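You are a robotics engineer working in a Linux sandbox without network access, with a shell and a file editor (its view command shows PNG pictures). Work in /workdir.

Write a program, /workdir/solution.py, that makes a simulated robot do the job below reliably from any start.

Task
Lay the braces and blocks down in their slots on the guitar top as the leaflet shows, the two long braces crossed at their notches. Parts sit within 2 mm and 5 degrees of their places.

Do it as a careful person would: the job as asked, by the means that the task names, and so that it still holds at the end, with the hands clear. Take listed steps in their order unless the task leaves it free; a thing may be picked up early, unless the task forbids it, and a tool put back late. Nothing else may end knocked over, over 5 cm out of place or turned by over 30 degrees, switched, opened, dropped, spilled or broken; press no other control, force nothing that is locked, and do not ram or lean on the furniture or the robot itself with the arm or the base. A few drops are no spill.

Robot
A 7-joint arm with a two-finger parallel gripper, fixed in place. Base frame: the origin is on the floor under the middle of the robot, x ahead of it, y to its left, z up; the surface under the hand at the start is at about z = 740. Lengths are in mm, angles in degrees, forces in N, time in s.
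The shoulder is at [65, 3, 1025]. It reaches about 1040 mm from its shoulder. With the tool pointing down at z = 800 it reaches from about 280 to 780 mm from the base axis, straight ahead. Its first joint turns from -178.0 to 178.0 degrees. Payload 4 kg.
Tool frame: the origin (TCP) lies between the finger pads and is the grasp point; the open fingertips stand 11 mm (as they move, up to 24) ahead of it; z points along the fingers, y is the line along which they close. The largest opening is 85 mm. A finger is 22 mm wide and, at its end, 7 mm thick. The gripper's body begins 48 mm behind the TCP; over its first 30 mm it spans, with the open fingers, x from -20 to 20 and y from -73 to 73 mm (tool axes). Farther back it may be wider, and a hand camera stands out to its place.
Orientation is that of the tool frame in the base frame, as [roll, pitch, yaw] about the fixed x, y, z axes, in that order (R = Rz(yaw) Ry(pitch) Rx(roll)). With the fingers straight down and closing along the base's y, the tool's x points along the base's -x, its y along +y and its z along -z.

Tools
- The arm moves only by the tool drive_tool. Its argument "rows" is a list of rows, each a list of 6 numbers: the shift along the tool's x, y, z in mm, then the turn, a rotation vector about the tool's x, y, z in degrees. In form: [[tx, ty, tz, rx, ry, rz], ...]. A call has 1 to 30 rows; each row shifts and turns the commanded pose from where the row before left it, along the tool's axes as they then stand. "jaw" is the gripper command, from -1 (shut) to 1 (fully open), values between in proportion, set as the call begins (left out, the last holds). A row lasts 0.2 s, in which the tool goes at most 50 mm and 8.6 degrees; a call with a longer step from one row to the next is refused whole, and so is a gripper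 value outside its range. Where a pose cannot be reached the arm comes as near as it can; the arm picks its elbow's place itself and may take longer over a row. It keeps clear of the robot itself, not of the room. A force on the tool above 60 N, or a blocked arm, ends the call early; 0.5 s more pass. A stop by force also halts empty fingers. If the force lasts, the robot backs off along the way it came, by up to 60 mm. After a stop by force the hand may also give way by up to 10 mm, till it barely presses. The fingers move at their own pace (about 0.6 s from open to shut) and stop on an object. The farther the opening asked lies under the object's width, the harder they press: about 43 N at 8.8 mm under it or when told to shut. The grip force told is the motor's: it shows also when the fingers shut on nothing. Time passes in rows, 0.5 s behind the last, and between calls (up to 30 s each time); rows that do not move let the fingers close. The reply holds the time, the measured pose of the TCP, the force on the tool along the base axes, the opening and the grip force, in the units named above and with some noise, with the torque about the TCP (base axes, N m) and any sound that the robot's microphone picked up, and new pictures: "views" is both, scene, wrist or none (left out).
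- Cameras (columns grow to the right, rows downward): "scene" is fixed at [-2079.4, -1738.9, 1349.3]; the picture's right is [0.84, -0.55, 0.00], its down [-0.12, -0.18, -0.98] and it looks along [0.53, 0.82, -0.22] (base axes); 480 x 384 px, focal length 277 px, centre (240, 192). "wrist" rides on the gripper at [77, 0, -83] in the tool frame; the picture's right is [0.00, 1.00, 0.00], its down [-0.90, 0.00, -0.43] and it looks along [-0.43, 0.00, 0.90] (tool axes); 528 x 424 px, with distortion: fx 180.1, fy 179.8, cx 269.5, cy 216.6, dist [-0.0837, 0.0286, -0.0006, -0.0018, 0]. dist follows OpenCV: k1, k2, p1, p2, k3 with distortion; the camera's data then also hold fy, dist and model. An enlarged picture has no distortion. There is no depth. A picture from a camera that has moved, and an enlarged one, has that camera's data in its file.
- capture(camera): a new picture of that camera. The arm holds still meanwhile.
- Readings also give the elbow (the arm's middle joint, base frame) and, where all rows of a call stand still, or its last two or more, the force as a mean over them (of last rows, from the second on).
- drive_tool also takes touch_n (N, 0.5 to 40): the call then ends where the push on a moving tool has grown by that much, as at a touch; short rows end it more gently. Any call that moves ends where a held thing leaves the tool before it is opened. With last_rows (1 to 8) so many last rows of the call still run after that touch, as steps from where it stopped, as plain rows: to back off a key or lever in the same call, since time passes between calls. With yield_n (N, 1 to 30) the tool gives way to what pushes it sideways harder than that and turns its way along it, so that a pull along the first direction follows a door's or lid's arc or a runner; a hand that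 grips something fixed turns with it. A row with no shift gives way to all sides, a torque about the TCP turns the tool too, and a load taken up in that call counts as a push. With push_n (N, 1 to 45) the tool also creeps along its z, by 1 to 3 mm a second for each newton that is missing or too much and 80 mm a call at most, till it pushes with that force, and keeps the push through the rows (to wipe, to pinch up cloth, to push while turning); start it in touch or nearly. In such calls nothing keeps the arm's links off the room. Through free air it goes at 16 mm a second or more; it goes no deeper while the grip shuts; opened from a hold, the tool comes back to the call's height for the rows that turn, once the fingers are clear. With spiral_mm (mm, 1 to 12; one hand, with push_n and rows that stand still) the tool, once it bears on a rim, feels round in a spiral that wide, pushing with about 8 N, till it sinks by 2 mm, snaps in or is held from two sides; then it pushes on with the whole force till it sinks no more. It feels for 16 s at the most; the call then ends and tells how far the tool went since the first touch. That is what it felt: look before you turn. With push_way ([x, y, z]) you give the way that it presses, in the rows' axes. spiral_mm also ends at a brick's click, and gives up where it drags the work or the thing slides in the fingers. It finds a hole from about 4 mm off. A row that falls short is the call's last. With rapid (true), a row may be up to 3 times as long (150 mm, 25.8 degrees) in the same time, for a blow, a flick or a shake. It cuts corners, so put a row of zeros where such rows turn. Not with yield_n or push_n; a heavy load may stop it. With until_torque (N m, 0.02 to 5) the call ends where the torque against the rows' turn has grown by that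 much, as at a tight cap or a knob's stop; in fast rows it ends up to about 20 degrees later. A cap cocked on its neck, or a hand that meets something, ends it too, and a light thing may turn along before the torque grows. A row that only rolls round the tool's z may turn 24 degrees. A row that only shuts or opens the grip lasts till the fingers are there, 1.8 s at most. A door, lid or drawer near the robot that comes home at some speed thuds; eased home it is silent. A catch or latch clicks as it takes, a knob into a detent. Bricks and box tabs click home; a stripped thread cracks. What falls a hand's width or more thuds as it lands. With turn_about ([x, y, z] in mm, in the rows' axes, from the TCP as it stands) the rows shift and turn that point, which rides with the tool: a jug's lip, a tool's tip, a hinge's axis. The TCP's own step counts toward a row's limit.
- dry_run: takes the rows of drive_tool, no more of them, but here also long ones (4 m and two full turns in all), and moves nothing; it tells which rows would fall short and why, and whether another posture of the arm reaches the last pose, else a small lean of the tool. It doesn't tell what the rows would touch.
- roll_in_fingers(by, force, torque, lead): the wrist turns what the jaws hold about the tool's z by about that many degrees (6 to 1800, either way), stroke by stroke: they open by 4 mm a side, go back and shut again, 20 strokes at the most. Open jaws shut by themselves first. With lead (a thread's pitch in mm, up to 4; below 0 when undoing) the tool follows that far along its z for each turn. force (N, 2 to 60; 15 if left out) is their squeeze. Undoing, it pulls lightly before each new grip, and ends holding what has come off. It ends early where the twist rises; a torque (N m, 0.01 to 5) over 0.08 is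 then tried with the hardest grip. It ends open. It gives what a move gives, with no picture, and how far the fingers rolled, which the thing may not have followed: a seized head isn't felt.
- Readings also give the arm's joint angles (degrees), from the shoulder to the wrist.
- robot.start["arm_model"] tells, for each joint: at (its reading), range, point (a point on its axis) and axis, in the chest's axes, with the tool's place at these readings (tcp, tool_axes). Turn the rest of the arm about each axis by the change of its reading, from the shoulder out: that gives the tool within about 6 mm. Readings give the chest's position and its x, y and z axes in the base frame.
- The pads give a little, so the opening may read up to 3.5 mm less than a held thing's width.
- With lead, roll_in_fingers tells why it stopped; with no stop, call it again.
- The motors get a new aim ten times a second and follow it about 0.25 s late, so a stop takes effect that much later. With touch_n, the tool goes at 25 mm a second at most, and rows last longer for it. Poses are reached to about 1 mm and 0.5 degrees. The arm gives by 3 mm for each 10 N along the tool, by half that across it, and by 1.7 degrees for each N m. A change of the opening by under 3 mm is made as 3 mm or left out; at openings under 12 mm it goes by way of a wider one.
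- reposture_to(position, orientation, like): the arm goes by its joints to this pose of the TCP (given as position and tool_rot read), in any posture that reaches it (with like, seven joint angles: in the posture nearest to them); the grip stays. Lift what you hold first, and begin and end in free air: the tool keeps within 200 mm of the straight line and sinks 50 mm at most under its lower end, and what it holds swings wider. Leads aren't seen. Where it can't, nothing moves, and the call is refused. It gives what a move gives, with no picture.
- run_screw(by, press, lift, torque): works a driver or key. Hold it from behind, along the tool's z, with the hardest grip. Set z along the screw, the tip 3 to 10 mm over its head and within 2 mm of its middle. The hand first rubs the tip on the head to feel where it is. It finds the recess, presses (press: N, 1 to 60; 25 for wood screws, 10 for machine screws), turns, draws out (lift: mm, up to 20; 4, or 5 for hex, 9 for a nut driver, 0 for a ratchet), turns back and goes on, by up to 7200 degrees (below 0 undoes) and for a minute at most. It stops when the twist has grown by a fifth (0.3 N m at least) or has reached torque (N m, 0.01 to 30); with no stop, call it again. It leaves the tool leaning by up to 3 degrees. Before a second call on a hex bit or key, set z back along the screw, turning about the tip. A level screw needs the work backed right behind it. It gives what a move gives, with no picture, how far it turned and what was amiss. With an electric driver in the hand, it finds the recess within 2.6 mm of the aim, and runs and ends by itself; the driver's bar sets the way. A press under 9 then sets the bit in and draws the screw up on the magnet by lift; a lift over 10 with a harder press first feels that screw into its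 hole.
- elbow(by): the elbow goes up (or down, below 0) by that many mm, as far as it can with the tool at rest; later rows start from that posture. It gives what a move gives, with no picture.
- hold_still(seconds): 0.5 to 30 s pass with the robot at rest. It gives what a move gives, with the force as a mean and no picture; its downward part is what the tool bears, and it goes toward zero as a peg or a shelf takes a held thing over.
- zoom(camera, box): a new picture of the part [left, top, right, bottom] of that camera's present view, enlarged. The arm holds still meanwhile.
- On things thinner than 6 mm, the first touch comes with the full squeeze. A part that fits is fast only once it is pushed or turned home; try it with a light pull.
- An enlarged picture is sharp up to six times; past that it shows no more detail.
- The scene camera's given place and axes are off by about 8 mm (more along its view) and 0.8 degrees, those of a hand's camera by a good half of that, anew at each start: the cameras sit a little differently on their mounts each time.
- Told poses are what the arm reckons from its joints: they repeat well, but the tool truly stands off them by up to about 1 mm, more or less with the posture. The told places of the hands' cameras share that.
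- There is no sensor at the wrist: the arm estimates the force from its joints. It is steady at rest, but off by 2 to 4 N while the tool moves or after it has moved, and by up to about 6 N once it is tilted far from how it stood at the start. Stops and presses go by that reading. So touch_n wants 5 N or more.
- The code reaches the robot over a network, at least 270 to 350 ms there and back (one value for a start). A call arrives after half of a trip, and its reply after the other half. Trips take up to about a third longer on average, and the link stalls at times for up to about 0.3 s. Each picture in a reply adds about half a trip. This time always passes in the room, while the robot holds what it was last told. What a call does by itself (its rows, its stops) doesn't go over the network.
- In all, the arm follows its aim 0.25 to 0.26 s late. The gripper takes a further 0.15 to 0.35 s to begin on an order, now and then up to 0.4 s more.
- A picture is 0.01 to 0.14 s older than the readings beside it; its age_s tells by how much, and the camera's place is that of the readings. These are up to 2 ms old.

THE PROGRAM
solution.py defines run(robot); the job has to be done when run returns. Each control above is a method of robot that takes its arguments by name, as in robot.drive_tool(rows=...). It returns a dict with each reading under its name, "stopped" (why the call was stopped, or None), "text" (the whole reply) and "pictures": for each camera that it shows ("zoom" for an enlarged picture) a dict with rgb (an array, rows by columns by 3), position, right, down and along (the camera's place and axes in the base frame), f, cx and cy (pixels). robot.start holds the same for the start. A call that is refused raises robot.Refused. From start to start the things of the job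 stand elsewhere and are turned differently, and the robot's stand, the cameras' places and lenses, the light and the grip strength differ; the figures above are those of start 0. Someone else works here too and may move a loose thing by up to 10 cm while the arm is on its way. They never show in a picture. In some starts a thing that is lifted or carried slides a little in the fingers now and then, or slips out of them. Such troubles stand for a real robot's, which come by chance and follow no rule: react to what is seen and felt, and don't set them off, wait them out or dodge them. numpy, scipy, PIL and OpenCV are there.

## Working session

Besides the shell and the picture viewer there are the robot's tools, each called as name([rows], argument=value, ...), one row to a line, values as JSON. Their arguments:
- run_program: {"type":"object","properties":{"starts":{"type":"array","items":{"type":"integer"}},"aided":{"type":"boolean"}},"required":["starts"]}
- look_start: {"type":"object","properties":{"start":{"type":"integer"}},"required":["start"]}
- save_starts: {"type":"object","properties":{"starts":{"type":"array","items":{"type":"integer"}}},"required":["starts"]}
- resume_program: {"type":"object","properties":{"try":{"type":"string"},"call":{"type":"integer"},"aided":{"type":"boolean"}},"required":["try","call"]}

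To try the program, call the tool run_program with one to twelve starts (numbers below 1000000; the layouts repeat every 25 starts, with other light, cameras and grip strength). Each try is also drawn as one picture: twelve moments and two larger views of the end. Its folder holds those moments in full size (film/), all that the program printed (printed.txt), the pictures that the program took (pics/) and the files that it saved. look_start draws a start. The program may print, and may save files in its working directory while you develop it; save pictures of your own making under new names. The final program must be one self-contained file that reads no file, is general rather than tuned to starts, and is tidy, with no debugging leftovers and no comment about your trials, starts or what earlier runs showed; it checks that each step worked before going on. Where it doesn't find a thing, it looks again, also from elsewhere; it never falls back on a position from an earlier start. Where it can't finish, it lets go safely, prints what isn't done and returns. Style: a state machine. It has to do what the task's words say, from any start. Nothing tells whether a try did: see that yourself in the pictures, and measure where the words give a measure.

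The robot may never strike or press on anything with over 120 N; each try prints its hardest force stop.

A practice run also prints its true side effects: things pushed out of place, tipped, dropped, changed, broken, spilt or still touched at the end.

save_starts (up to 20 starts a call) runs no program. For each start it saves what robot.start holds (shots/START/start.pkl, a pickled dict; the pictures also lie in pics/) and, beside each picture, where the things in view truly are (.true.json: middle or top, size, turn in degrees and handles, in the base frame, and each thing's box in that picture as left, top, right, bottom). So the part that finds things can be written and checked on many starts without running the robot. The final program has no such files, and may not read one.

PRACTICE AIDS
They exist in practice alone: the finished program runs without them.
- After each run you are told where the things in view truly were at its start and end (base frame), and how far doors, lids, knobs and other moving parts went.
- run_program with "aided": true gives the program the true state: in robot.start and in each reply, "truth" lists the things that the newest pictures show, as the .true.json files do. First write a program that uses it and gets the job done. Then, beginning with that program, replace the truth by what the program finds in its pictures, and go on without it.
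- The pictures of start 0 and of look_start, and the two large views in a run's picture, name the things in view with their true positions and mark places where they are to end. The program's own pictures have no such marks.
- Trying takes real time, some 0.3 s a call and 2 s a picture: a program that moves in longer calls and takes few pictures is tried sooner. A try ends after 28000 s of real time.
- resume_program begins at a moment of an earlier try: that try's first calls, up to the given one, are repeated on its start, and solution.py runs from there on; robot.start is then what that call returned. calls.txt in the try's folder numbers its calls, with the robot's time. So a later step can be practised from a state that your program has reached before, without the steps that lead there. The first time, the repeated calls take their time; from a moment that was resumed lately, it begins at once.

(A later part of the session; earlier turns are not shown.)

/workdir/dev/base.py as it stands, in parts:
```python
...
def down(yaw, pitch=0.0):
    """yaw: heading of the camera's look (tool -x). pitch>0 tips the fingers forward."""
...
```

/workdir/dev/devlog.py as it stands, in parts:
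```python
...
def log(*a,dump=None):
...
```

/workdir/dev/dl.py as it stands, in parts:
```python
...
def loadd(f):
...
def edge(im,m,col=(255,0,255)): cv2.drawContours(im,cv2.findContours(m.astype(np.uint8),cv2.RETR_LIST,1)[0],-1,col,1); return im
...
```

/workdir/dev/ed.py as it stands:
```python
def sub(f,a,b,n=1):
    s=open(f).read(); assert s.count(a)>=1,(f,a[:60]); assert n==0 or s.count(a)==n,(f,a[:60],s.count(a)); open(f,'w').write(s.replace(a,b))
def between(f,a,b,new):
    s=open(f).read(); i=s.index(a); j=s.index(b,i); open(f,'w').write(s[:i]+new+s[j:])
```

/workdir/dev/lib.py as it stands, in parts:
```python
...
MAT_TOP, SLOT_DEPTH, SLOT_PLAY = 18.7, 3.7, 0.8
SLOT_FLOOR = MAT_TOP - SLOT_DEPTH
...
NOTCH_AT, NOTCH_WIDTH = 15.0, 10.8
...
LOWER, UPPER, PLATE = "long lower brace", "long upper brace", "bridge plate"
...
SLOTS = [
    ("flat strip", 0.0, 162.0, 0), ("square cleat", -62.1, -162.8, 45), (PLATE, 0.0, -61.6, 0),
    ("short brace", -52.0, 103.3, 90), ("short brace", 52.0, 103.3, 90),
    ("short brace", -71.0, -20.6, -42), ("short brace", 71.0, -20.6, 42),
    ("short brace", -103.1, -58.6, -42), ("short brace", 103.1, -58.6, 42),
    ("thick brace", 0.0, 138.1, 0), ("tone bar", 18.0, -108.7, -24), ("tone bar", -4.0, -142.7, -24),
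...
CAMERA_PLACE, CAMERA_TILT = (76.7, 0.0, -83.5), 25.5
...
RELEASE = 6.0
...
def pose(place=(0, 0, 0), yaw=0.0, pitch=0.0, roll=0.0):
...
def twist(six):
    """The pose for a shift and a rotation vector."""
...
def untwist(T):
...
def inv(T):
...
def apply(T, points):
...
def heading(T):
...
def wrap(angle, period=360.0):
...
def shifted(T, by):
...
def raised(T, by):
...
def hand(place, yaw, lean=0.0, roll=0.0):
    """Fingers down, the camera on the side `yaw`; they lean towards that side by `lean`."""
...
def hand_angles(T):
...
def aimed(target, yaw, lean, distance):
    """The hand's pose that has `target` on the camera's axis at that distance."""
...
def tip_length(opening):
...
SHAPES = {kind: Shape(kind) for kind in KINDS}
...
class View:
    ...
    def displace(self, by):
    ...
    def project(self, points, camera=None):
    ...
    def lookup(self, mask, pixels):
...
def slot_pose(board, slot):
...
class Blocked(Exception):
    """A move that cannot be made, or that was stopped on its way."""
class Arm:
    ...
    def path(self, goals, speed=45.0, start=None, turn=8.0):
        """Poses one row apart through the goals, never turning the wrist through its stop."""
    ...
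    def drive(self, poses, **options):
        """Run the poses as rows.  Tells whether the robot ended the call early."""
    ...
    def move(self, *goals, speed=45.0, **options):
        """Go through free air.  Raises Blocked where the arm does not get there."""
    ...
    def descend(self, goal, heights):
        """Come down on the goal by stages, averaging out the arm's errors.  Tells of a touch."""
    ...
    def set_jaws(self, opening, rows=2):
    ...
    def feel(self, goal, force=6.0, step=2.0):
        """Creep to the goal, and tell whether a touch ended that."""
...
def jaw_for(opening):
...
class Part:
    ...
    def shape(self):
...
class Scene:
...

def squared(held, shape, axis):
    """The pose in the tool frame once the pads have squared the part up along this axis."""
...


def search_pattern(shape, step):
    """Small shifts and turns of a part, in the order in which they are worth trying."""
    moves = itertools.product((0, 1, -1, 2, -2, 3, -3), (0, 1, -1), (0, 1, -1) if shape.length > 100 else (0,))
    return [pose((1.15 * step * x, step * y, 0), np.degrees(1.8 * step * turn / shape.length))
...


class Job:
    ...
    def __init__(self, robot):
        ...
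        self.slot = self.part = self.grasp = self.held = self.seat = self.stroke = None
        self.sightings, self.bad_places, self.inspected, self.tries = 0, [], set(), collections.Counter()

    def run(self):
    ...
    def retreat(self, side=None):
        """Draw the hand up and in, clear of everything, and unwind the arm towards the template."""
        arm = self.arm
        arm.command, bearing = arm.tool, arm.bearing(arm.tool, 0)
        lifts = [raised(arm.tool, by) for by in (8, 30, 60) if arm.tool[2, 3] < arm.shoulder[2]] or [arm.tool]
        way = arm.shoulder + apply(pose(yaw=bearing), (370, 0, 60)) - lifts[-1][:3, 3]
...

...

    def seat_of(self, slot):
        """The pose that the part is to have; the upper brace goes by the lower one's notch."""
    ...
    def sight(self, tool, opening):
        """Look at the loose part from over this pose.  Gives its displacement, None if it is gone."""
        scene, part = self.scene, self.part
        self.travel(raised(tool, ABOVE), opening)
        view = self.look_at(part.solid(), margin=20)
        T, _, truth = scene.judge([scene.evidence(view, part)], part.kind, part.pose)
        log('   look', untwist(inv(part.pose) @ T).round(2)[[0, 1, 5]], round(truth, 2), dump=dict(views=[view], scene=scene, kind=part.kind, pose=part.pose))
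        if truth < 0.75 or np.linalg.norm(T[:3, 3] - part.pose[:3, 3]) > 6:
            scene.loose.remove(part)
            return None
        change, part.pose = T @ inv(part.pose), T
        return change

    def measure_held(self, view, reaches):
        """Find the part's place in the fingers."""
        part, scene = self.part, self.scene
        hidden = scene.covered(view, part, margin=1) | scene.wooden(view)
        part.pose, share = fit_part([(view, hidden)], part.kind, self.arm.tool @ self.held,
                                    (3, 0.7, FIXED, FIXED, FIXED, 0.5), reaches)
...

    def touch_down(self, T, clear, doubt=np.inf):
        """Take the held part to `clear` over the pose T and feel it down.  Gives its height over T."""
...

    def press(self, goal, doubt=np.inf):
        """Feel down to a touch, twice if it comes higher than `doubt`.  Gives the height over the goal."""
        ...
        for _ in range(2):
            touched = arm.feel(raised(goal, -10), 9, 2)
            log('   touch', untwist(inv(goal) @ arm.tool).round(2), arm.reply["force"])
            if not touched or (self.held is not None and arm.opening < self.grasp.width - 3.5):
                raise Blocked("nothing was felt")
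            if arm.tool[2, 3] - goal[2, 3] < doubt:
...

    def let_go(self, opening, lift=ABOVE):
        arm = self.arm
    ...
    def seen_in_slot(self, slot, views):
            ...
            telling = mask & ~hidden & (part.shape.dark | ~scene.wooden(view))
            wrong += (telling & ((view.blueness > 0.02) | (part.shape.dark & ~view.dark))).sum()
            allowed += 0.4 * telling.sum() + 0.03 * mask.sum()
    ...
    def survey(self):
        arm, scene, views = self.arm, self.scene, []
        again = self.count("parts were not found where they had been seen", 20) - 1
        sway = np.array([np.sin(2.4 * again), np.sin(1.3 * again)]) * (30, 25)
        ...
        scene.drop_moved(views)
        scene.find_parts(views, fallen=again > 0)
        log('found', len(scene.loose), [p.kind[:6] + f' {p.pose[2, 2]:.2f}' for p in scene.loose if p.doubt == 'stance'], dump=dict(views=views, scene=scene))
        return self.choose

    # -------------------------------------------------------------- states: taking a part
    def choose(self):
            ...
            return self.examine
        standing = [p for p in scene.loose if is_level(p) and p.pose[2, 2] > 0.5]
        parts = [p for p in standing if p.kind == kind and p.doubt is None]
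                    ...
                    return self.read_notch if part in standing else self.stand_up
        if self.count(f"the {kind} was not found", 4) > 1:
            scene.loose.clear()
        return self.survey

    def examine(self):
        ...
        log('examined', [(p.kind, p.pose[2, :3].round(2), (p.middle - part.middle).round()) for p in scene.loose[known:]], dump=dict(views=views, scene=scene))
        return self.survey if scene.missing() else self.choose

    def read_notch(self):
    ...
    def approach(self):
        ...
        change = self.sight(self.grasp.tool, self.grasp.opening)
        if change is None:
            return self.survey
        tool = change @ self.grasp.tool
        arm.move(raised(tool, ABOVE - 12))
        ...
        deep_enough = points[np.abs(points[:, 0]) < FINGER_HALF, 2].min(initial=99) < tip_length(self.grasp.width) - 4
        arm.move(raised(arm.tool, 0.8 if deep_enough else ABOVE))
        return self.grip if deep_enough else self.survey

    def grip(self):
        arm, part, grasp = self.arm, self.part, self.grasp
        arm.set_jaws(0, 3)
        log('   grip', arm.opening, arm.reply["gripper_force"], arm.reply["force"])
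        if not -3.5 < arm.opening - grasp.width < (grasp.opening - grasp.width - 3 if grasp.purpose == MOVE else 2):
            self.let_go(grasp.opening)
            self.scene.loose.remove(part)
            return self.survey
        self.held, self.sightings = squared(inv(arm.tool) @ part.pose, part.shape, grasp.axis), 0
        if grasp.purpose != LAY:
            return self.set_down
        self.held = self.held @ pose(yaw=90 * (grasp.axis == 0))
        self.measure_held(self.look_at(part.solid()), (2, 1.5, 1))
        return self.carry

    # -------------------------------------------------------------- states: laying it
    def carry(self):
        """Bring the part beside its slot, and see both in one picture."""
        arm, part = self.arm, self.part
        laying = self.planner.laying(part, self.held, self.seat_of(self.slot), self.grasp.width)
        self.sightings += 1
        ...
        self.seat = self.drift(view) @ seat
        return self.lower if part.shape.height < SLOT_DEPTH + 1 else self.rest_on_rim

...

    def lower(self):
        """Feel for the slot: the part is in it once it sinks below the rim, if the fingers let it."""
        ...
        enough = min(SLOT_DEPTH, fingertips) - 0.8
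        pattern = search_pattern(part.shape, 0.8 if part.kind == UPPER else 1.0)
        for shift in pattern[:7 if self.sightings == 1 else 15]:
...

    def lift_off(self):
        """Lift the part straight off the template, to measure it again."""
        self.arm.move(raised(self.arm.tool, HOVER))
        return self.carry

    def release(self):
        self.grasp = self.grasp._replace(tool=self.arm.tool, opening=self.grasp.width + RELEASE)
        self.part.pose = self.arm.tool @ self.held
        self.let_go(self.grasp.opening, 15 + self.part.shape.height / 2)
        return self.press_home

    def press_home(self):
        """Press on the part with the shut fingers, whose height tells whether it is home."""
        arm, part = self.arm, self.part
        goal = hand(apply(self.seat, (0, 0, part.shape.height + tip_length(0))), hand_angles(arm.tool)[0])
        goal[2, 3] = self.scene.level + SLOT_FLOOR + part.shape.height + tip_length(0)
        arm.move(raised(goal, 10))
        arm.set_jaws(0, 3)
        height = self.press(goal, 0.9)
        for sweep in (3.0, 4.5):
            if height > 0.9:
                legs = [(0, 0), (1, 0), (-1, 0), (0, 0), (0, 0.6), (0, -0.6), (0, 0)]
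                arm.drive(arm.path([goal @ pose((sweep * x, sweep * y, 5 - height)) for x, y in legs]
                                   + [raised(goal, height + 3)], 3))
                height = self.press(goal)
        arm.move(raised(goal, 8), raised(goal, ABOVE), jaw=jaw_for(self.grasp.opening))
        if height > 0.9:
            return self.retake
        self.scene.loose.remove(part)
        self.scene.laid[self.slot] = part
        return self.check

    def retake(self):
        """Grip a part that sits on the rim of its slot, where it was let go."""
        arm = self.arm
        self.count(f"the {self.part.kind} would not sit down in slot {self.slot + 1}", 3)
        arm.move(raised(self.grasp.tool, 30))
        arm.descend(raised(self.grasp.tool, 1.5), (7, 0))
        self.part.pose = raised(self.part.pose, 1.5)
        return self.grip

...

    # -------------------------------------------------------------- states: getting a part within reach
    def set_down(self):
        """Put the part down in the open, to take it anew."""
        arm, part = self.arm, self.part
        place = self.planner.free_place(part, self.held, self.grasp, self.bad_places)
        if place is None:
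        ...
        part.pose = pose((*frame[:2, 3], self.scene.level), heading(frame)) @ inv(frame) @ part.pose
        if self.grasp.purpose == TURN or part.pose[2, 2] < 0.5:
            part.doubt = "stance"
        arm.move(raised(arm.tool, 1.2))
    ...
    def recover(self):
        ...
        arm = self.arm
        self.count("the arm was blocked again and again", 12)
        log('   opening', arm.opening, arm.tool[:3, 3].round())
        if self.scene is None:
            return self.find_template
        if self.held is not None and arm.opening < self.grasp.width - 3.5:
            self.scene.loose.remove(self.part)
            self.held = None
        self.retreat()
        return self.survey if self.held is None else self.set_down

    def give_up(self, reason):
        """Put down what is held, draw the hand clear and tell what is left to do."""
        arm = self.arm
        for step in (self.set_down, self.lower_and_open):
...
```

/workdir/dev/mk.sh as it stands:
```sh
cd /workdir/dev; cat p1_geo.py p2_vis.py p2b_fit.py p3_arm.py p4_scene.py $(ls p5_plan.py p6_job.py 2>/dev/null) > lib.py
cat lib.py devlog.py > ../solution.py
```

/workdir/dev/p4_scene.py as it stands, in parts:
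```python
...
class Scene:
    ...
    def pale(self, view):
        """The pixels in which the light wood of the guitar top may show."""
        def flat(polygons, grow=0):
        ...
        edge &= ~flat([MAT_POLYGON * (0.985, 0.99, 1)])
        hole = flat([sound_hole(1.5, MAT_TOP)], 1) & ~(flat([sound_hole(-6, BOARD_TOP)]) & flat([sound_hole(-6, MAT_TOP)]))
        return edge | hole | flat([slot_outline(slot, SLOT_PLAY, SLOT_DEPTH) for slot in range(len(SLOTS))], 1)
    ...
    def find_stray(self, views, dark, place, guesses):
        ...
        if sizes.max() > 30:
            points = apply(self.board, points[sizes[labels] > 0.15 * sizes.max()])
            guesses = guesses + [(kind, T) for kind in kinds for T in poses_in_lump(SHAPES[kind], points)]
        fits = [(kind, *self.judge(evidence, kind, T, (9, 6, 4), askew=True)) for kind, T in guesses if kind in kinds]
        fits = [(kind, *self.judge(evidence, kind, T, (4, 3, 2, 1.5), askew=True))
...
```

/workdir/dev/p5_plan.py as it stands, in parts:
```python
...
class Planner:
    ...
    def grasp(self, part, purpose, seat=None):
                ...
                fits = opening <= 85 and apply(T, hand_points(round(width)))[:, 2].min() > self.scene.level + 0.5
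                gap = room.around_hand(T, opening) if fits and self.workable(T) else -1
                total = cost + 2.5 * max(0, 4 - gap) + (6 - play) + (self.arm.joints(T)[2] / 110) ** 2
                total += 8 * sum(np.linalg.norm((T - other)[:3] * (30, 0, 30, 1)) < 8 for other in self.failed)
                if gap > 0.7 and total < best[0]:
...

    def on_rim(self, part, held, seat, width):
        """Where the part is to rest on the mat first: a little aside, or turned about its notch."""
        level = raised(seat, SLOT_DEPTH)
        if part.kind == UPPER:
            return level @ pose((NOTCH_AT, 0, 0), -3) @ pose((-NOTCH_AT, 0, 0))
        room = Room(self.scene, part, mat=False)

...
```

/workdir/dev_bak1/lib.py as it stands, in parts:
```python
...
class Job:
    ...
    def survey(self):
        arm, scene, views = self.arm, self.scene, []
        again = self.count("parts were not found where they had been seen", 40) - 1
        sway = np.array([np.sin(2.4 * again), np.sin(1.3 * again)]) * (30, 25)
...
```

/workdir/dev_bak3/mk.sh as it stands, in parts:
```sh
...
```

```bash
cd /workdir/dev; cat > e3.py <<'EOF'
from ed import *
sub('p5_plan.py','''                gap = room.around_hand(T, opening) if fits and self.workable(T) else -1
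''','''                gap = room.around_hand(T, opening) if fits and self.workable(T) else -1
                gap = min(gap, room.around_hand(T, width) + 1) if gap > 0.7 and purpose == MOVE else gap
''')
f='p6_job.py'
between(f,'def squared(','def search_pattern','''def squared(held, shape, opening):
    """The pose in the tool frame once the pads have squared the part up, and its axis between them."""
    axis = int(np.argmax(np.abs(held[1, :3]) - np.abs(shape.size - opening - 0.3) / 6))
    normal, middle = held[:3, axis] * np.copysign(1, held[1, axis]), apply(held, (0, 0, shape.height / 2))
    pivot = middle - np.outer(held[:3, 0], held[:3, 0]) @ middle * (axis != 0)
    turn = np.cross(normal, (0, 1, 0))
    turn *= np.degrees(np.arccos(np.clip(normal[1], -1, 1))) / (np.linalg.norm(turn) + 1e-12)
    return pose(pivot * (1, 0, 1)) @ twist(np.r_[0, 0, 0, turn]) @ pose(-pivot) @ held, axis


''')
sub(f,'''        self.sightings, self.bad_places, self.inspected, self.tries = 0, [], set(), collections.Counter()
''','''        self.sightings, self.searches, self.tries = 0, 0, collections.Counter()
        self.bench_views, self.bad_places = [], []
        self.review_due, self.doubtful, self.vouched = False, [], set()
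''')
sub(f,'''    def seat_of(self, slot):''','''    def next_slot(self):
        return next((slot for slot in range(len(SLOTS)) if slot not in self.scene.laid), None)

    def look_round(self, dark, place, guesses):
        """Look at a place from four sides, for a missing part that may lie there in any pose."""
        scene, views = self.scene, []
        size = 25 + max(SHAPES[kind].length for kind in scene.missing() if SHAPES[kind].dark == dark) / 2
        for side in ((1, 1), (-1, 1), (-1, -1), (1, -1)):
            turned = hand((0, 0, 0), heading(scene.board), 8)
            eyes = (place + scene.board[:3, :3] @ (x * side[0], y * side[1], 175) for x in (90, 55, 20) for y in (90, 45, 0))
            stations = (self.within_reach(shifted(turned, eye - apply(turned, CAMERA_PLACE))) for eye in eyes)
            station = next((T for T in stations if self.planner.route(T, opening=85) is not None), None)
            if station is not None:
                self.travel(station, 85)
                views.append(self.look_at([place], margin=max(size, 60)))
                views[-1].displace(inv(self.drift(views[-1])))
        slot = self.next_slot()
        seat = self.seat_of(slot)
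        if np.linalg.norm(seat[:3, 3] - place) < size:
            guesses = guesses + [(LOWER if SLOTS[slot][0] == UPPER else SLOTS[slot][0], seat)]
        log('   round', place.round(), dump=dict(views=views, scene=scene, dark=dark, place=place, guesses=guesses))
        if views:
            scene.find_stray(views, dark, place, guesses)

    def seat_of(self, slot):''')
sub(f,'''        T, _, truth = scene.judge([scene.evidence(view, part)], part.kind, part.pose)
''','''        astray = scene.on_board(part.solid())
        evidence = scene.evidence_by_hue(view, part.shape.dark, part) if astray else scene.evidence(view, part)
        T, _, truth = scene.judge([evidence], part.kind, part.pose, (2, 1.5) if astray else (5, 3, 1.5))
        if astray and np.mean(view.lookup(evidence[3], view.project(apply(part.pose, part.shape.points)))) < 0.25:
            T, truth = part.pose, 1.0
''')
sub(f,'''            touched = arm.feel(raised(goal, -10), 9, 2)
''','''            touched = arm.feel(raised(goal, -22), 9, 2)
''')
sub(f,'''            if not touched or (self.held is not None and arm.opening < self.grasp.width - 3.5):
''','''            if not touched or self.has_dropped():
''')
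sub(f,'''    def let_go(self''','''    def has_dropped(self):
        return self.held is not None and self.arm.opening < max(self.grasp.width - 3.5, 1.0)

    def let_go(self''')
sub(f,'(part.shape.dark & ~view.dark)','(part.shape.dark & (view.hue < scene.hue))')
sub(f,'''had been seen", 20) - 1''','''had been seen", 40) - 1''')
sub(f,'''        scene.find_parts(views, fallen=again > 0)
''','''        scene.find_parts(views, fallen=again > 0)
        self.bench_views = views
''')
between(f,'''    # -------------------------------------------------------------- states: taking a part''','''        standing = [p for p in scene.loose''','''    def search(self):
        """Look for missing parts on the template, and in odd poses on the bench."""
        scene, slot = self.scene, self.next_slot()
        views = self.bench_views + self.board_views(board_stations(scene.board))
        traces = scene.traces(views)[:3] + [(SHAPES[SLOTS[slot][0]].dark, self.seat_of(slot)[:3, 3])]
        log('   traces', [(d, p.round()) for d, p in traces])
        for dark, place in traces:
            if any(SHAPES[kind].dark == dark for kind in scene.missing()):
                self.look_round(dark, place, [])
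        return self.choose

    # -------------------------------------------------------------- states: taking a part
    def choose(self):
        """Settle whatever is in doubt or astray, before the next slot has its turn."""
        scene = self.scene
        self.count("the work does not get on", 400)
        self.part = next((p for p in scene.loose if p.doubt == "stance"), None)
        if self.part is not None:
            return self.examine
        self.searches = self.searches + 1 if scene.missing() else 0
        if 0 < self.searches <= 6:
            return self.survey if self.searches % 2 else self.search
        self.slot = self.next_slot()
        self.part = next((p for p in scene.loose if scene.on_board(p.solid())), None)
        if self.part is not None:
            return self.clear_template
        if self.doubtful:
            return self.inspect
        if self.review_due:
            return self.review
        return self.finish if self.slot is None else self.select

    def select(self):
        """Pick the part for the slot, and what to do with it first."""
        scene, kind = self.scene, SLOTS[self.slot][0]
''')
sub(f,'''        if self.count(f"the {kind} was not found", 4) > 1:
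            scene.loose.clear()
        return self.survey
''','''        self.count(f"the {kind} was not found", 2)
        scene.loose.clear()
        self.searches = 0
        return self.choose
''')
sub(f,'''        scene, part = self.scene, self.part
        views = [self.look_at(part.solid(), margin=35)''','''        scene, part = self.scene, self.part
        if scene.on_board(part.solid()):
            scene.loose.remove(part)
            self.look_round(part.shape.dark, part.middle, [(part.kind, part.pose)])
            return self.choose
        views = [self.look_at(part.solid(), margin=35)''')
sub(f,'''        return self.survey if scene.missing() else self.choose
''','''        return self.choose
''')
sub(f,'''        scene.loose.remove(part)
        return self.survey

    def approach(self):
        """Look at the part from over it, and come down round it."""
        arm = self.arm
        change = self.sight(self.grasp.tool, self.grasp.opening)
        if change is None:
            return self.survey
''','''        self.count("the long braces cannot be told apart", 6)
        scene.loose.remove(part)
        return self.choose

    def approach(self):
        """Look at the part from over it, and come down round it."""
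        arm = self.arm
        self.count(f"the {SLOTS[self.slot][0]} would not go into slot {self.slot + 1}", 16)
        self.planner.failed.append(self.grasp.tool)
        change = self.sight(self.grasp.tool, self.grasp.opening)
        if change is None:
            self.planner.failed.pop()
            return self.choose
''')
between(f,'''        arm.move(raised(arm.tool, 0.8 if deep_enough else ABOVE))''','''    # -------------------------------------------------------------- states: laying it''','''        arm.move(raised(arm.tool, 0.8 if deep_enough else ABOVE))
        self.part.doubt = None if deep_enough else "stance"
        return self.grip if deep_enough else self.choose

    def grip(self):
        arm, part, grasp = self.arm, self.part, self.grasp
        arm.set_jaws(0, 3)
        log('   grip', arm.opening, arm.reply["gripper_force"], arm.reply["force"])
        held, axis = squared(inv(arm.tool) @ part.pose, part.shape, arm.opening)
        width = part.shape.size[axis] if grasp.purpose == MOVE else grasp.width
        if not max(width - 3.5, 1.0) < arm.opening < min(width + (6 if grasp.purpose == MOVE else 2), grasp.opening - 2):
            self.let_go(grasp.opening)
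            part.doubt = "stance"
            return self.choose
        self.planner.failed.clear()
        self.grasp, self.held, self.sightings = grasp._replace(width=width), held, 0
        if grasp.purpose != LAY:
            return self.set_down
        self.held = held @ pose(yaw=90 * (axis == 0))
        self.measure_held(self.look_at(part.solid()), (2, 1.5, 1))
        return self.carry

''')
between(f,'''        return self.lower if part.shape.height < SLOT_DEPTH + 1''','''    def lower(self):''','''        return {PLATE: self.lower, UPPER: self.cross}.get(part.kind, self.rest_on_rim)

    def rest_on_rim(self):
        """Rest the part on the mat by its slot, which levels it and tells how low it hangs."""
        arm, part = self.arm, self.part
        rest = self.planner.on_rim(part, self.held, self.seat, self.grasp.width)
        arm.move(raised(rest, HOVER - 6) @ inv(self.held))
        height = self.touch_down(rest, 7, 1.2)
        self.held = inv(arm.tool) @ raised(arm.tool @ self.held, -height)
        return self.lower if abs(height) < 1.2 else self.lift_off

    def cross(self):
        """Lower the upper brace into the lower one's notch, turned a little for more play, onto the mat."""
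        arm = self.arm
        rest = raised(self.seat, SLOT_DEPTH) @ pose((NOTCH_AT, 0, 0), -3) @ pose((-NOTCH_AT, 0, 0))
        arm.move(raised(rest, HOVER - 6) @ inv(self.held))
        for shift in search_pattern(self.part.shape, 0.8, turning=False)[:9]:
            goal = rest @ shift @ inv(self.held)
            self.hop(goal, 19)
            height = arm.tool[2, 3] - goal[2, 3] if arm.descend(goal, (15, 11, 7.5)) else self.press(goal)
            log('   cross', untwist(inv(goal) @ arm.tool).round(2))
            if height < 2.3:
                self.held = inv(arm.tool) @ raised(arm.tool @ self.held, -height)
                self.seat = self.seat @ shift
                return self.lower
        return self.lift_off

''')
between(f,'''    def touch_down(self''','''    def press(self''','''    def hop(self, goal, clear):
        """Lift the hand to `clear` over the goal's height, and take it across to over the goal."""
        arm = self.arm
        lift = raised(arm.tool, max(0.0, goal[2, 3] + clear - arm.tool[2, 3]))
        if arm.drive(arm.path([lift, raised(goal, clear)], 20)) or self.has_dropped():
            raise Blocked(arm.reply["stopped"])

    def touch_down(self, T, clear, doubt=np.inf):
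        """Take the held part to `clear` over the pose T and feel it down.  Gives its height over T."""
        self.hop(T @ inv(self.held), clear)
        return self.press(T @ inv(self.held), doubt)

''')
sub(f,'''def search_pattern(shape, step):''','''def search_pattern(shape, step, turning=True):''')
sub(f,'''if shape.length > 100 else (0,))''','''if turning and shape.length > 100 else (0,))''')
sub(f,'''search_pattern(part.shape, 0.8 if part.kind == UPPER else 1.0)''','''search_pattern(part.shape, 0.6 if part.kind == UPPER else 1.0)''')
between(f,'''    def lift_off(self):''','''    # -------------------------------------------------------------- states: getting a part within reach''','''    def lift_off(self):
        """Lift the part straight off the template, to measure it again; or the brace that it is to cross."""
        self.arm.move(raised(self.arm.tool, HOVER))
        self.review_due |= self.part.kind == UPPER
        return self.set_down if self.part.kind == UPPER else self.carry

    def release(self):
        self.part.pose = self.arm.tool @ self.held
        self.vouched.discard(self.slot)
        self.let_go(self.grasp.width + RELEASE, 15 + self.part.shape.height / 2)
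        return self.press_home

    def press_home(self):
        """Press on the part with the shut fingers, whose height tells whether it is home."""
        arm, part = self.arm, self.part
        goal = self.pressing_pose(hand_angles(arm.tool)[0])
        arm.move(raised(goal, 10))
        arm.set_jaws(0, 3)
        height = self.press(goal, 0.9)
        for sweep in (3.0, 4.5):
            if 0.9 < height < SLOT_DEPTH + 1.5:
                legs = [(0, 0), (1, 0), (-1, 0), (0, 0), (0, 0.6), (0, -0.6), (0, 0)]
                arm.drive(arm.path([goal @ pose((sweep * x, sweep * y, 5 - height)) for x, y in legs]
                                   + [raised(goal, height + 3)], 3))
                height = self.press(goal)
        arm.move(raised(arm.tool, 8), raised(goal, ABOVE), jaw=jaw_for(part.shape.width + RELEASE))
        if not -1.8 < height <= 0.9:
            part.doubt = "stance"
            return self.choose
        self.scene.loose.remove(part)
        self.scene.laid[self.slot] = part
        self.review_due |= self.next_slot() is None
        return self.check

    def check(self):
        """See that the part has stayed in its slot."""
        view = self.look_at(self.part.solid(), margin=25)
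        view.displace(inv(self.drift(view)))
        log('   seen', dump=dict(views=[view], scene=self.scene, slot=self.slot))
        if not self.seen_in_slot(self.slot, [view]) and self.slot not in self.vouched:
            self.doubtful.append(self.slot)
        return self.choose

    def inspect(self):
        """Look at a doubtful slot from two sides."""
        scene, slot = self.scene, self.doubtful[-1]
        target = raised(slot_pose(scene.board, slot), 5)[:3, 3]
        views = self.board_views(aimed(target, heading(scene.board) + yaw, 10, 200) for yaw in (-70, 70))
        if not self.seen_in_slot(self.doubtful.pop(), views):
            scene.loose.append(scene.laid.pop(slot))
            scene.loose[-1].doubt = "stance"
        return self.choose

    def review(self):
        """Look over the whole template with the hand clear of it."""
        views = self.board_views(board_stations(self.scene.board)[::-1])
        self.doubtful = [slot for slot in self.scene.laid if not self.seen_in_slot(slot, views) and slot not in self.vouched]
        self.review_due = False
        return self.choose

    def finish(self):
        self.arm.move(raised(self.arm.tool, 30))
        print("All braces and blocks lie in their slots.")

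''')
sub(f,'''    def has_dropped(self):''','''    def pressing_pose(self, yaw):
        """The shut hand's pose on the middle of the part, once that is home."""
        top = self.scene.level + SLOT_FLOOR + self.part.shape.height
        return hand((*self.seat[:2, 3], top + tip_length(0)), yaw)

    def has_dropped(self):''')
sub(f,'''    def set_down(self):
        """Put the part down in the open, to take it anew."""
        arm, part = self.arm, self.part
''','''    def clear_template(self):
        """Press home a stray part that has come to lie in the slot; take any other off the template."""
        part, kind = self.part, SLOTS[self.slot][0]
        self.review_due = True
        for seat in seatings(part.kind, self.seat_of(self.slot)) + [self.seat_of(self.slot) @ pose(yaw=180)]:
            miss = np.abs(untwist(inv(seat) @ part.pose))
            if part.shape.size.tolist() == SHAPES[kind].size.tolist() and (miss < (3, 3, 2.5, 15, 6, 6)).all():
                if self.tries["found in", self.slot] < 2:
                    self.tries["found in", self.slot] += 1
                    self.seat, part.kind, part.doubt = self.seat_of(self.slot), kind, None
                    part.pose = self.seat
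                    self.vouched.add(self.slot)
                    yaw = heading(self.scene.board) + wrap(heading(seat) - heading(self.scene.board), 180)
                    self.travel(raised(self.pressing_pose(yaw), HOVER), part.shape.width + RELEASE)
                    return self.press_home
        self.grasp = self.planner.grasp(part, MOVE)[1]
        log('   clear', part.kind, untwist(inv(self.scene.board) @ part.pose).round(), self.grasp and np.round(self.grasp[1:-1]))
        return self.make_room if self.grasp is None else self.approach

    def set_down(self):
        """Put the part down in the open, to take it anew."""
        arm, part = self.arm, self.part
        unsure = self.grasp.purpose == TURN or self.scene.on_board(part.solid()) or not is_level(part)
''')
sub(f,'''        if self.grasp.purpose == TURN or part.pose[2, 2] < 0.5:
''','''        if unsure or part.pose[2, 2] < 0.5:
''')
sub(f,'''        if change is None:
            return self.survey
        start, end''','''        if change is None:
            return self.choose
        start, end''')
sub(f,'''        arm = self.arm
        change = self.sight(self.stroke.start, 60)''','''        arm = self.arm
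        self.count(f"the {SLOTS[self.slot][0]} would not go into slot {self.slot + 1}", 16)
        change = self.sight(self.stroke.start, 60)''')
between(f,'''        self.count("the arm was blocked again and again", 12)''','''    def give_up(self''','''        log('   opening', arm.opening, arm.tool[:3, 3].round())
        if self.has_dropped():
            self.scene.loose.remove(self.part)
            self.held = None
        else:
            self.count("the arm was blocked again and again", 12)
        if self.scene is None:
            return self.find_template
        self.retreat()
        return self.choose if self.held is None else self.set_down

''')
between('p5_plan.py','''    def on_rim(self''','''        room = Room(self.scene, part, mat=False)''','''    def on_rim(self, part, held, seat, width):
        """Where the part is to rest on the mat first, a little aside."""
        level = raised(seat, SLOT_DEPTH)
''')
EOF
python3 e3.py; sh mk.sh; python3 -c "import lib"; grep -n "self.survey" p6_job.py; python3 -m pyflakes lib.py 2>/dev/null | grep -v "'log'" | head
```

```text
280:        return self.survey
324:            return self.survey if self.searches % 2 else self.search
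```

```bash
cd /workdir/dev; cat > t42.py <<'EOF'
import sys,lib,time
from dl import *
lib.log=lambda *a,**k: print(*a)
for a in sys.argv[1:]:
    r,n=a.split(':'); D=loadd(f'../runs/{r}/d{int(n):03d}.pkl'); S=D['scene']; V=D['views']
    if S.hue is None: lf=S.leaflet; S.map_bench(V); S.leaflet=lf
    t=time.time(); tr=S.traces(V); print(a,round(float(S.hue),2),S.missing(),[(d,p.round().tolist()) for d,p in tr],round(time.time()-t,1))
    if tr:
        t=time.time(); n=len(S.loose); S.find_stray(V,*tr[0],[]); print([(p.kind,p.middle.round(1),round(heading(p.pose)),p.pose[2,:3].round(2)) for p in S.loose[n:]],round(time.time()-t,1))
EOF
python3 t42.py 026_start0:10 026_start11:5 026_start4:5 026_start1:41 026_start12:21 026_start12:35
```

```text
026_start0:10 0.5 ['square cleat'] [(True, [252.0, -370.0, 764.0])] 2.2
   strays 727 [('squar', 2542, np.float64(0.84)), ('squar', 2542, np.float64(0.84)), ('squar', 2231, np.float64(0.81)), ('squar', 2127, np.float64(0.8))]
[('square cleat', array([ 252.2, -370.2,  765.8]), 87, array([ 0.37,  0.91, -0.18]))] 1.3
026_start11:5 0.56 ['flat strip'] [(False, [223.0, 498.0, 767.0]), (False, [281.0, 235.0, 781.0]), (False, [250.0, 245.0, 763.0]), (False, [229.0, 246.0, 745.0]), (False, [179.0, 447.0, 767.0]), (False, [259.0, 540.0, 766.0]), (False, [191.0, 464.0, 762.0]), (False, [520.0, 321.0, 743.0]), (False, [465.0, 457.0, 747.0]), (False, [547.0, 349.0, 743.0]), (False, [562.0, 364.0, 743.0]), (False, [534.0, 336.0, 743.0]), (False, [210.0, 503.0, 784.0]), (False, [489.0, 290.0, 743.0]), (False, [270.0, 672.0, 746.0]), (False, [471.0, 273.0, 743.0]), (False, [247.0, 688.0, 746.0]), (False, [250.0, 666.0, 749.0]), (False, [436.0, 237.0, 743.0])] 2.3
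   strays 5719 [('flat ', 18578, np.float64(0.99)), ('flat ', 17294, np.float64(0.98)), ('flat ', 17196, np.float64(0.97)), ('flat ', 13034, np.float64(0.98))]
[('flat strip', array([218.8, 492.7, 765.7]), -130, array([-0.01,  0.99,  0.11]))] 0.9
026_start4:5 0.54 ['flat strip'] [(False, [699.0, 39.0, 749.0]), (False, [583.0, 260.0, 760.0]), (False, [527.0, 260.0, 760.0]), (False, [400.0, 50.0, 763.0]), (False, [697.0, 342.0, 749.0]), (False, [697.0, -74.0, 749.0])] 2.2
   strays 997 [('flat ', -6838, np.float64(0.01)), ('flat ', -10823, np.float64(0.01)), ('flat ', -11487, np.float64(0.02)), ('flat ', -11511, np.float64(0.01))]
[] 0.9
026_start1:41 0.53 ['thick brace'] [(False, [600.0, -108.0, 751.0]), (False, [598.0, -223.0, 751.0]), (False, [598.0, 193.0, 751.0]), (False, [479.0, 138.0, 785.0]), (False, [591.0, -155.0, 753.0]), (False, [373.0, 112.0, 763.0])] 2.3
   strays 877 [('thick', -11250, np.float64(0.02)), ('thick', -12495, np.float64(0.02)), ('thick', -13589, np.float64(0.02)), ('thick', -13439, np.float64(0.02))]
[] 1.5
026_start12:21 0.5 ['short brace'] [(False, [366.0, 325.0, 760.0]), (False, [362.0, 354.0, 758.0]), (False, [468.0, 452.0, 750.0]), (False, [546.0, 371.0, 749.0]), (False, [251.0, 666.0, 749.0]), (False, [492.0, 417.0, 750.0]), (False, [367.0, 342.0, 767.0])] 2.2
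   strays 2464 [('short', 5719, np.float64(0.99)), ('short', 5160, np.float64(0.99)), ('short', 4728, np.float64(0.99)), ('short', 3407, np.float64(0.9))]
[('short brace', array([366.8, 338.1, 760.5]), 94, array([0.01, 1.  , 0.  ]))] 0.8
026_start12:35 0.5 ['short brace'] [(False, [380.0, 464.0, 761.0]), (False, [249.0, 622.0, 754.0]), (False, [366.0, 324.0, 759.0]), (False, [361.0, 354.0, 756.0]), (False, [465.0, 456.0, 748.0]), (False, [243.0, 625.0, 771.0]), (False, [250.0, 666.0, 753.0]), (False, [238.0, 597.0, 761.0]), (False, [546.0, 371.0, 749.0])] 2.3
   strays 2156 [('short', -1837, np.float64(0.0)), ('short', -1851, np.float64(0.0)), ('short', -1940, np.float64(0.0)), ('short', -1980, np.float64(0.0))]
[] 0.5
```

```bash
cd /workdir/dev; cat > e4.py <<'EOF'
from ed import *
f='p4_scene.py'
sub(f,'''        """The pixels in which the light wood of the guitar top may show."""''','''        """The pixels that may look like light wood: the guitar top's, and the board's edge."""''')
sub(f,'''        hole = flat([sound''','''        edge |= view.paint(self.fixtures()[:1], grow=3) & ~flat([BOARD_BOX[[1, 3, 7, 5]] * (0.975, 0.985, 1)])
        hole = flat([sound''')
sub(f,'''            points = apply(self.board, points[sizes[labels] > 0.15 * sizes.max()])
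            guesses = guesses + [(kind, T) for kind in kinds for T in poses_in_lump(SHAPES[kind], points)]
''','''            big = sizes[labels] > 0.15 * sizes.max()
            points, labels = apply(self.board, points[big]), labels[big]
            nearest = labels == labels[np.linalg.norm(points - place, axis=1).argmin()]
            lumps = [points] if nearest.all() else [points, points[nearest]]
            guesses = guesses + [(kind, T) for kind in kinds for lump in lumps for T in poses_in_lump(SHAPES[kind], lump)]
''')
EOF
python3 e4.py; cat > hook_drop.py <<'EOF'

# ---- drop hook
_carry=Job.carry; _DROPPED=set(); _RNG=[]
def carry(self):
    arm,part=self.arm,self.part
    if not _RNG: _RNG.append(np.random.default_rng(int(abs(self.scene.board[0,3]*1000))%100000)); _RNG.append(DROP_SLOTS(_RNG[0]))
    rng=_RNG[0]
    if self.slot in _DROPPED or self.slot not in _RNG[1]: return _carry(self)
    _DROPPED.add(self.slot); mode=rng.choice(['travel','travel','hover','low'])
    laying=self.planner.laying(part,self.held,self.seat_of(self.slot),self.grasp.width)
    if laying is None: return _carry(self)
    goal=self.planner.hover(part,self.held,laying[1]); jaw=jaw_for(self.grasp.width+8)
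    if mode=='travel':
        poses=arm.path(self.planner.route(goal,part,apply(self.held,part.shape.points[::3])))
        over=[i for i,T in enumerate(poses) if self.scene.on_board((T@self.held)[:3,3])]
        i=max(1,min(rng.choice(over)-3,len(poses)-4)); arm.drive(poses[:i]); arm.drive(poses[i:i+4],jaw=jaw)
    else:
        self.travel(goal)
        if mode=='low': arm.move(raised(laying[1],rng.uniform(6,12)+(9 if part.kind==UPPER else 0))@pose((*rng.uniform(-3,3,2),0))@inv(self.held))
        arm.drive([arm.command]*3,jaw=jaw)
    arm.move(raised(arm.tool,50)); arm.set_jaws(0,3)
    log('HOOK',self.slot,mode)
    raise Blocked('hook')
Job.carry=carry
_choose=Job.choose
def choose(self):
    if STOP_AT in self.scene.laid: return None
    return _choose(self)
Job.choose=choose
EOF
sh mk.sh; cat hook_drop.py >> ../solution.py; cat >> ../solution.py <<'EOF'
STOP_AT=3
DROP_SLOTS=lambda rng:{0,1,2,3}
EOF
python3 t42.py 026_start4:5 026_start1:41 026_start12:35 | cut -c1-250
```

```text
026_start4:5 0.54 ['flat strip'] [(False, [699.0, 39.0, 749.0]), (False, [583.0, 260.0, 760.0]), (False, [527.0, 260.0, 760.0]), (False, [697.0, 342.0, 749.0]), (False, [697.0, -74.0, 749.0])] 2.2
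   strays 997 [('flat ', -7356, np.float64(0.01)), ('flat ', -10600, np.float64(0.02)), ('flat ', -11055, np.float64(0.02)), ('flat ', -11821, np.float64(0.02))]
[] 0.9
026_start1:41 0.53 ['thick brace'] [(False, [600.0, -108.0, 751.0]), (False, [598.0, -223.0, 751.0]), (False, [598.0, 193.0, 751.0]), (False, [479.0, 138.0, 785.0]), (False, [591.0, -155.0, 753.0]), (False, [373.0, 112.0, 763.0])] 2.1
   strays 877 [('thick', -11017, np.float64(0.01)), ('thick', -12314, np.float64(0.01)), ('thick', -10562, np.float64(0.03)), ('thick', -12445, np.float64(0.01))]
[] 1.8
026_start12:35 0.5 ['short brace'] [(False, [380.0, 464.0, 761.0]), (False, [249.0, 622.0, 754.0]), (False, [366.0, 324.0, 759.0]), (False, [361.0, 354.0, 756.0]), (False, [465.0, 456.0, 748.0]), (False, [243.0, 625.0, 771.0]), (False, [250.0, 666.0,
   strays 2156 [('short', 5660, np.float64(0.98)), ('short', 5017, np.float64(0.97)), ('short', 4867, np.float64(0.95)), ('short', 4889, np.float64(0.97))]
[('short brace', array([379.8, 463.5, 762. ]), 72, array([-0.01,  0.01,  1.  ]))] 0.8
```

run_program(starts=[13,15,16], aided=true)

```text
start 13: the program ran to its end; ended at 298 s after 121 calls; force stops 0; side effects: none; picture: runs/028_start13/film.png
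truly, at the start (base frame, mm): long lower brace middle [203.0, 544.0, 748.0], turned 44.0 degrees; long upper brace middle [625.0, 236.0, 748.0], turned 49.0 degrees; thick brace middle [239.0, 653.0, 749.0], turned 37.0 degrees; tone bar middle [538.0, 66.0, 747.0], turned 49.0 degrees; tone bar middle [816.0, 353.0, 747.0], turned -93.0 degrees; short brace middle [654.0, 89.0, 745.0], turned 55.0 degrees; short brace middle [607.0, 149.0, 745.0], turned 49.0 degrees; short brace middle [174.0, 657.0, 745.0], turned 47.0 degrees; short brace middle [708.0, 249.0, 745.0], turned 15.0 degrees; short brace middle [356.0, 754.0, 745.0], turned 66.0 degrees; neck block middle [735.0, 14.0, 760.0], turned 36.0 degrees; tail block middle [762.0, 104.0, 760.0], turned 88.0 degrees; square cleat middle [490.0, 105.0, 743.0], turned -139.0 degrees; bracing leaflet middle [640.0, 628.0, 873.0], turned -53.0 degrees
truly, at the end (base frame, mm): long lower brace middle [87.0, 655.0, 748.0], turned 45.0 degrees; long upper brace middle [625.0, 236.0, 748.0], turned 49.0 degrees; thick brace middle [239.0, 653.0, 749.0], turned 37.0 degrees; tone bar middle [538.0, 66.0, 747.0], turned 49.0 degrees; tone bar middle [816.0, 353.0, 747.0], turned -93.0 degrees; short brace middle [654.0, 89.0, 745.0], turned 55.0 degrees; short brace middle [125.0, 576.0, 745.0], turned 21.0 degrees; short brace middle [607.0, 149.0, 745.0], turned 49.0 degrees; short brace middle [174.0, 657.0, 745.0], turned 47.0 degrees; short brace middle [708.0, 249.0, 745.0], turned 15.0 degrees; short brace middle [356.0, 754.0, 745.0], turned 66.0 degrees; flat strip middle [227.0, 542.0, 744.0], turned 46.0 degrees; neck block middle [735.0, 14.0, 760.0], turned 36.0 degrees; tail block middle [762.0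, 104.0, 760.0], turned 88.0 degrees; bridge plate middle [50.0, 528.0, 752.0], turned 33.0 degrees; square cleat middle [490.0, 105.0, 743.0], turned -139.0 degrees
Not finished: the flat strip cannot be reached. Not laid: flat strip, square cleat, bridge plate, short brace, short brace, short brace, short brace, short brace, short brace, thick brace, tone bar, tone bar, long lower brace, long upper brace, tail block, neck block

start 15: the program ran to its end; ended at 933 s after 464 calls; force stops 0; side effects: none; picture: runs/028_start15/film.png
truly, at the start (base frame, mm): long lower brace middle [171.0, 582.0, 748.0], turned 47.0 degrees; long upper brace middle [509.0, 200.0, 748.0], turned 45.0 degrees; tone bar middle [654.0, 29.0, 747.0], turned 70.0 degrees; tone bar middle [623.0, 236.0, 747.0], turned -144.0 degrees; short brace middle [532.0, 45.0, 745.0], turned 54.0 degrees; short brace middle [639.0, 146.0, 745.0], turned 73.0 degrees; short brace middle [671.0, 349.0, 745.0], turned 43.0 degrees; neck block middle [720.0, 115.0, 760.0], turned 161.0 degrees; tail block middle [525.0, 151.0, 760.0], turned 34.0 degrees; square cleat middle [707.0, 244.0, 743.0], turned -17.0 degrees
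truly, at the end (base frame, mm): long lower brace middle [171.0, 582.0, 748.0], turned 47.0 degrees; long upper brace middle [509.0, 200.0, 748.0], turned 45.0 degrees; tone bar middle [623.0, 236.0, 747.0], turned -144.0 degrees; short brace middle [224.0, 414.0, 760.0], turned 135.0 degrees; flat strip middle [219.0, 493.0, 759.0], turned 45.0 degrees; neck block middle [720.0, 115.0, 760.0], turned 161.0 degrees; tail block middle [525.0, 151.0, 760.0], turned 34.0 degrees; bridge plate middle [377.0, 335.0, 757.0], turned 45.0 degrees; square cleat middle [405.0, 219.0, 758.0], turned -90.0 degrees; plate rest middle [52.0, 523.0, 745.0], turned 44.0 degrees; bracing leaflet middle [518.0, 640.0, 873.0], turned -43.0 degrees

start 16: the program ran to its end; ended at 1664 s after 851 calls; force stops 0; side effects: none; picture: runs/028_start16/film.png
truly, at the start (base frame, mm): long lower brace middle [166.0, 531.0, 748.0], turned 43.0 degrees; long upper brace middle [538.0, 121.0, 748.0], turned 45.0 degrees; thick brace middle [176.0, 601.0, 749.0], turned 42.0 degrees; tone bar middle [636.0, -32.0, 747.0], turned -140.0 degrees; short brace middle [498.0, 18.0, 745.0], turned 69.0 degrees; short brace middle [570.0, 41.0, 745.0], turned 39.0 degrees; short brace middle [151.0, 636.0, 745.0], turned 51.0 degrees; short brace middle [287.0, 723.0, 745.0], turned 19.0 degrees; flat strip middle [55.0, 672.0, 744.0], turned -71.0 degrees; neck block middle [761.0, 299.0, 760.0], turned 179.0 degrees; tail block middle [607.0, 147.0, 760.0], turned 40.0 degrees; bridge plate middle [51.0, 488.0, 752.0], turned 38.0 degrees; square cleat middle [618.0, 262.0, 743.0], turned -56.0 degrees; plate rest middle [51.0, 488.0, 745.0], turned 38.0 degrees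; bracing leaflet middle [551.0, 614.0, 873.0], turned -44.0 degrees
truly, at the end (base frame, mm): long lower brace middle [166.0, 531.0, 748.0], turned 43.0 degrees; long upper brace middle [538.0, 121.0, 748.0], turned 45.0 degrees; thick brace middle [176.0, 601.0, 749.0], turned 42.0 degrees; tone bar middle [636.0, -32.0, 747.0], turned -140.0 degrees; tone bar middle [733.0, 77.0, 747.0], turned -161.0 degrees; short brace middle [498.0, 18.0, 745.0], turned 69.0 degrees; short brace middle [40.0, 555.0, 745.0], turned 29.0 degrees; short brace middle [570.0, 41.0, 745.0], turned 39.0 degrees; short brace middle [151.0, 636.0, 745.0], turned 51.0 degrees; short brace middle [638.0, 76.0, 745.0], turned 73.0 degrees; short brace middle [287.0, 723.0, 745.0], turned 19.0 degrees; flat strip middle [254.0, 458.0, 759.0], turned -135.0 degrees; neck block middle [761.0, 299.0, 760.0], turned 179.0 degrees; tail block middle [607.0, 147.0, 760.0], turned 40.0 degrees; bridge plate middle [365.0, 325.0, 760.0], turned 48.0 degrees; square cleat middle [439.0, 184.0, 758.0], turned 0.0 degrees
Not finished: the bridge plate would not go into slot 3. Not laid: bridge plate, short brace, short brace, short brace, short brace, short brace, short brace, thick brace, tone bar, tone bar, long lower brace, long upper brace, tail block, neck block
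```

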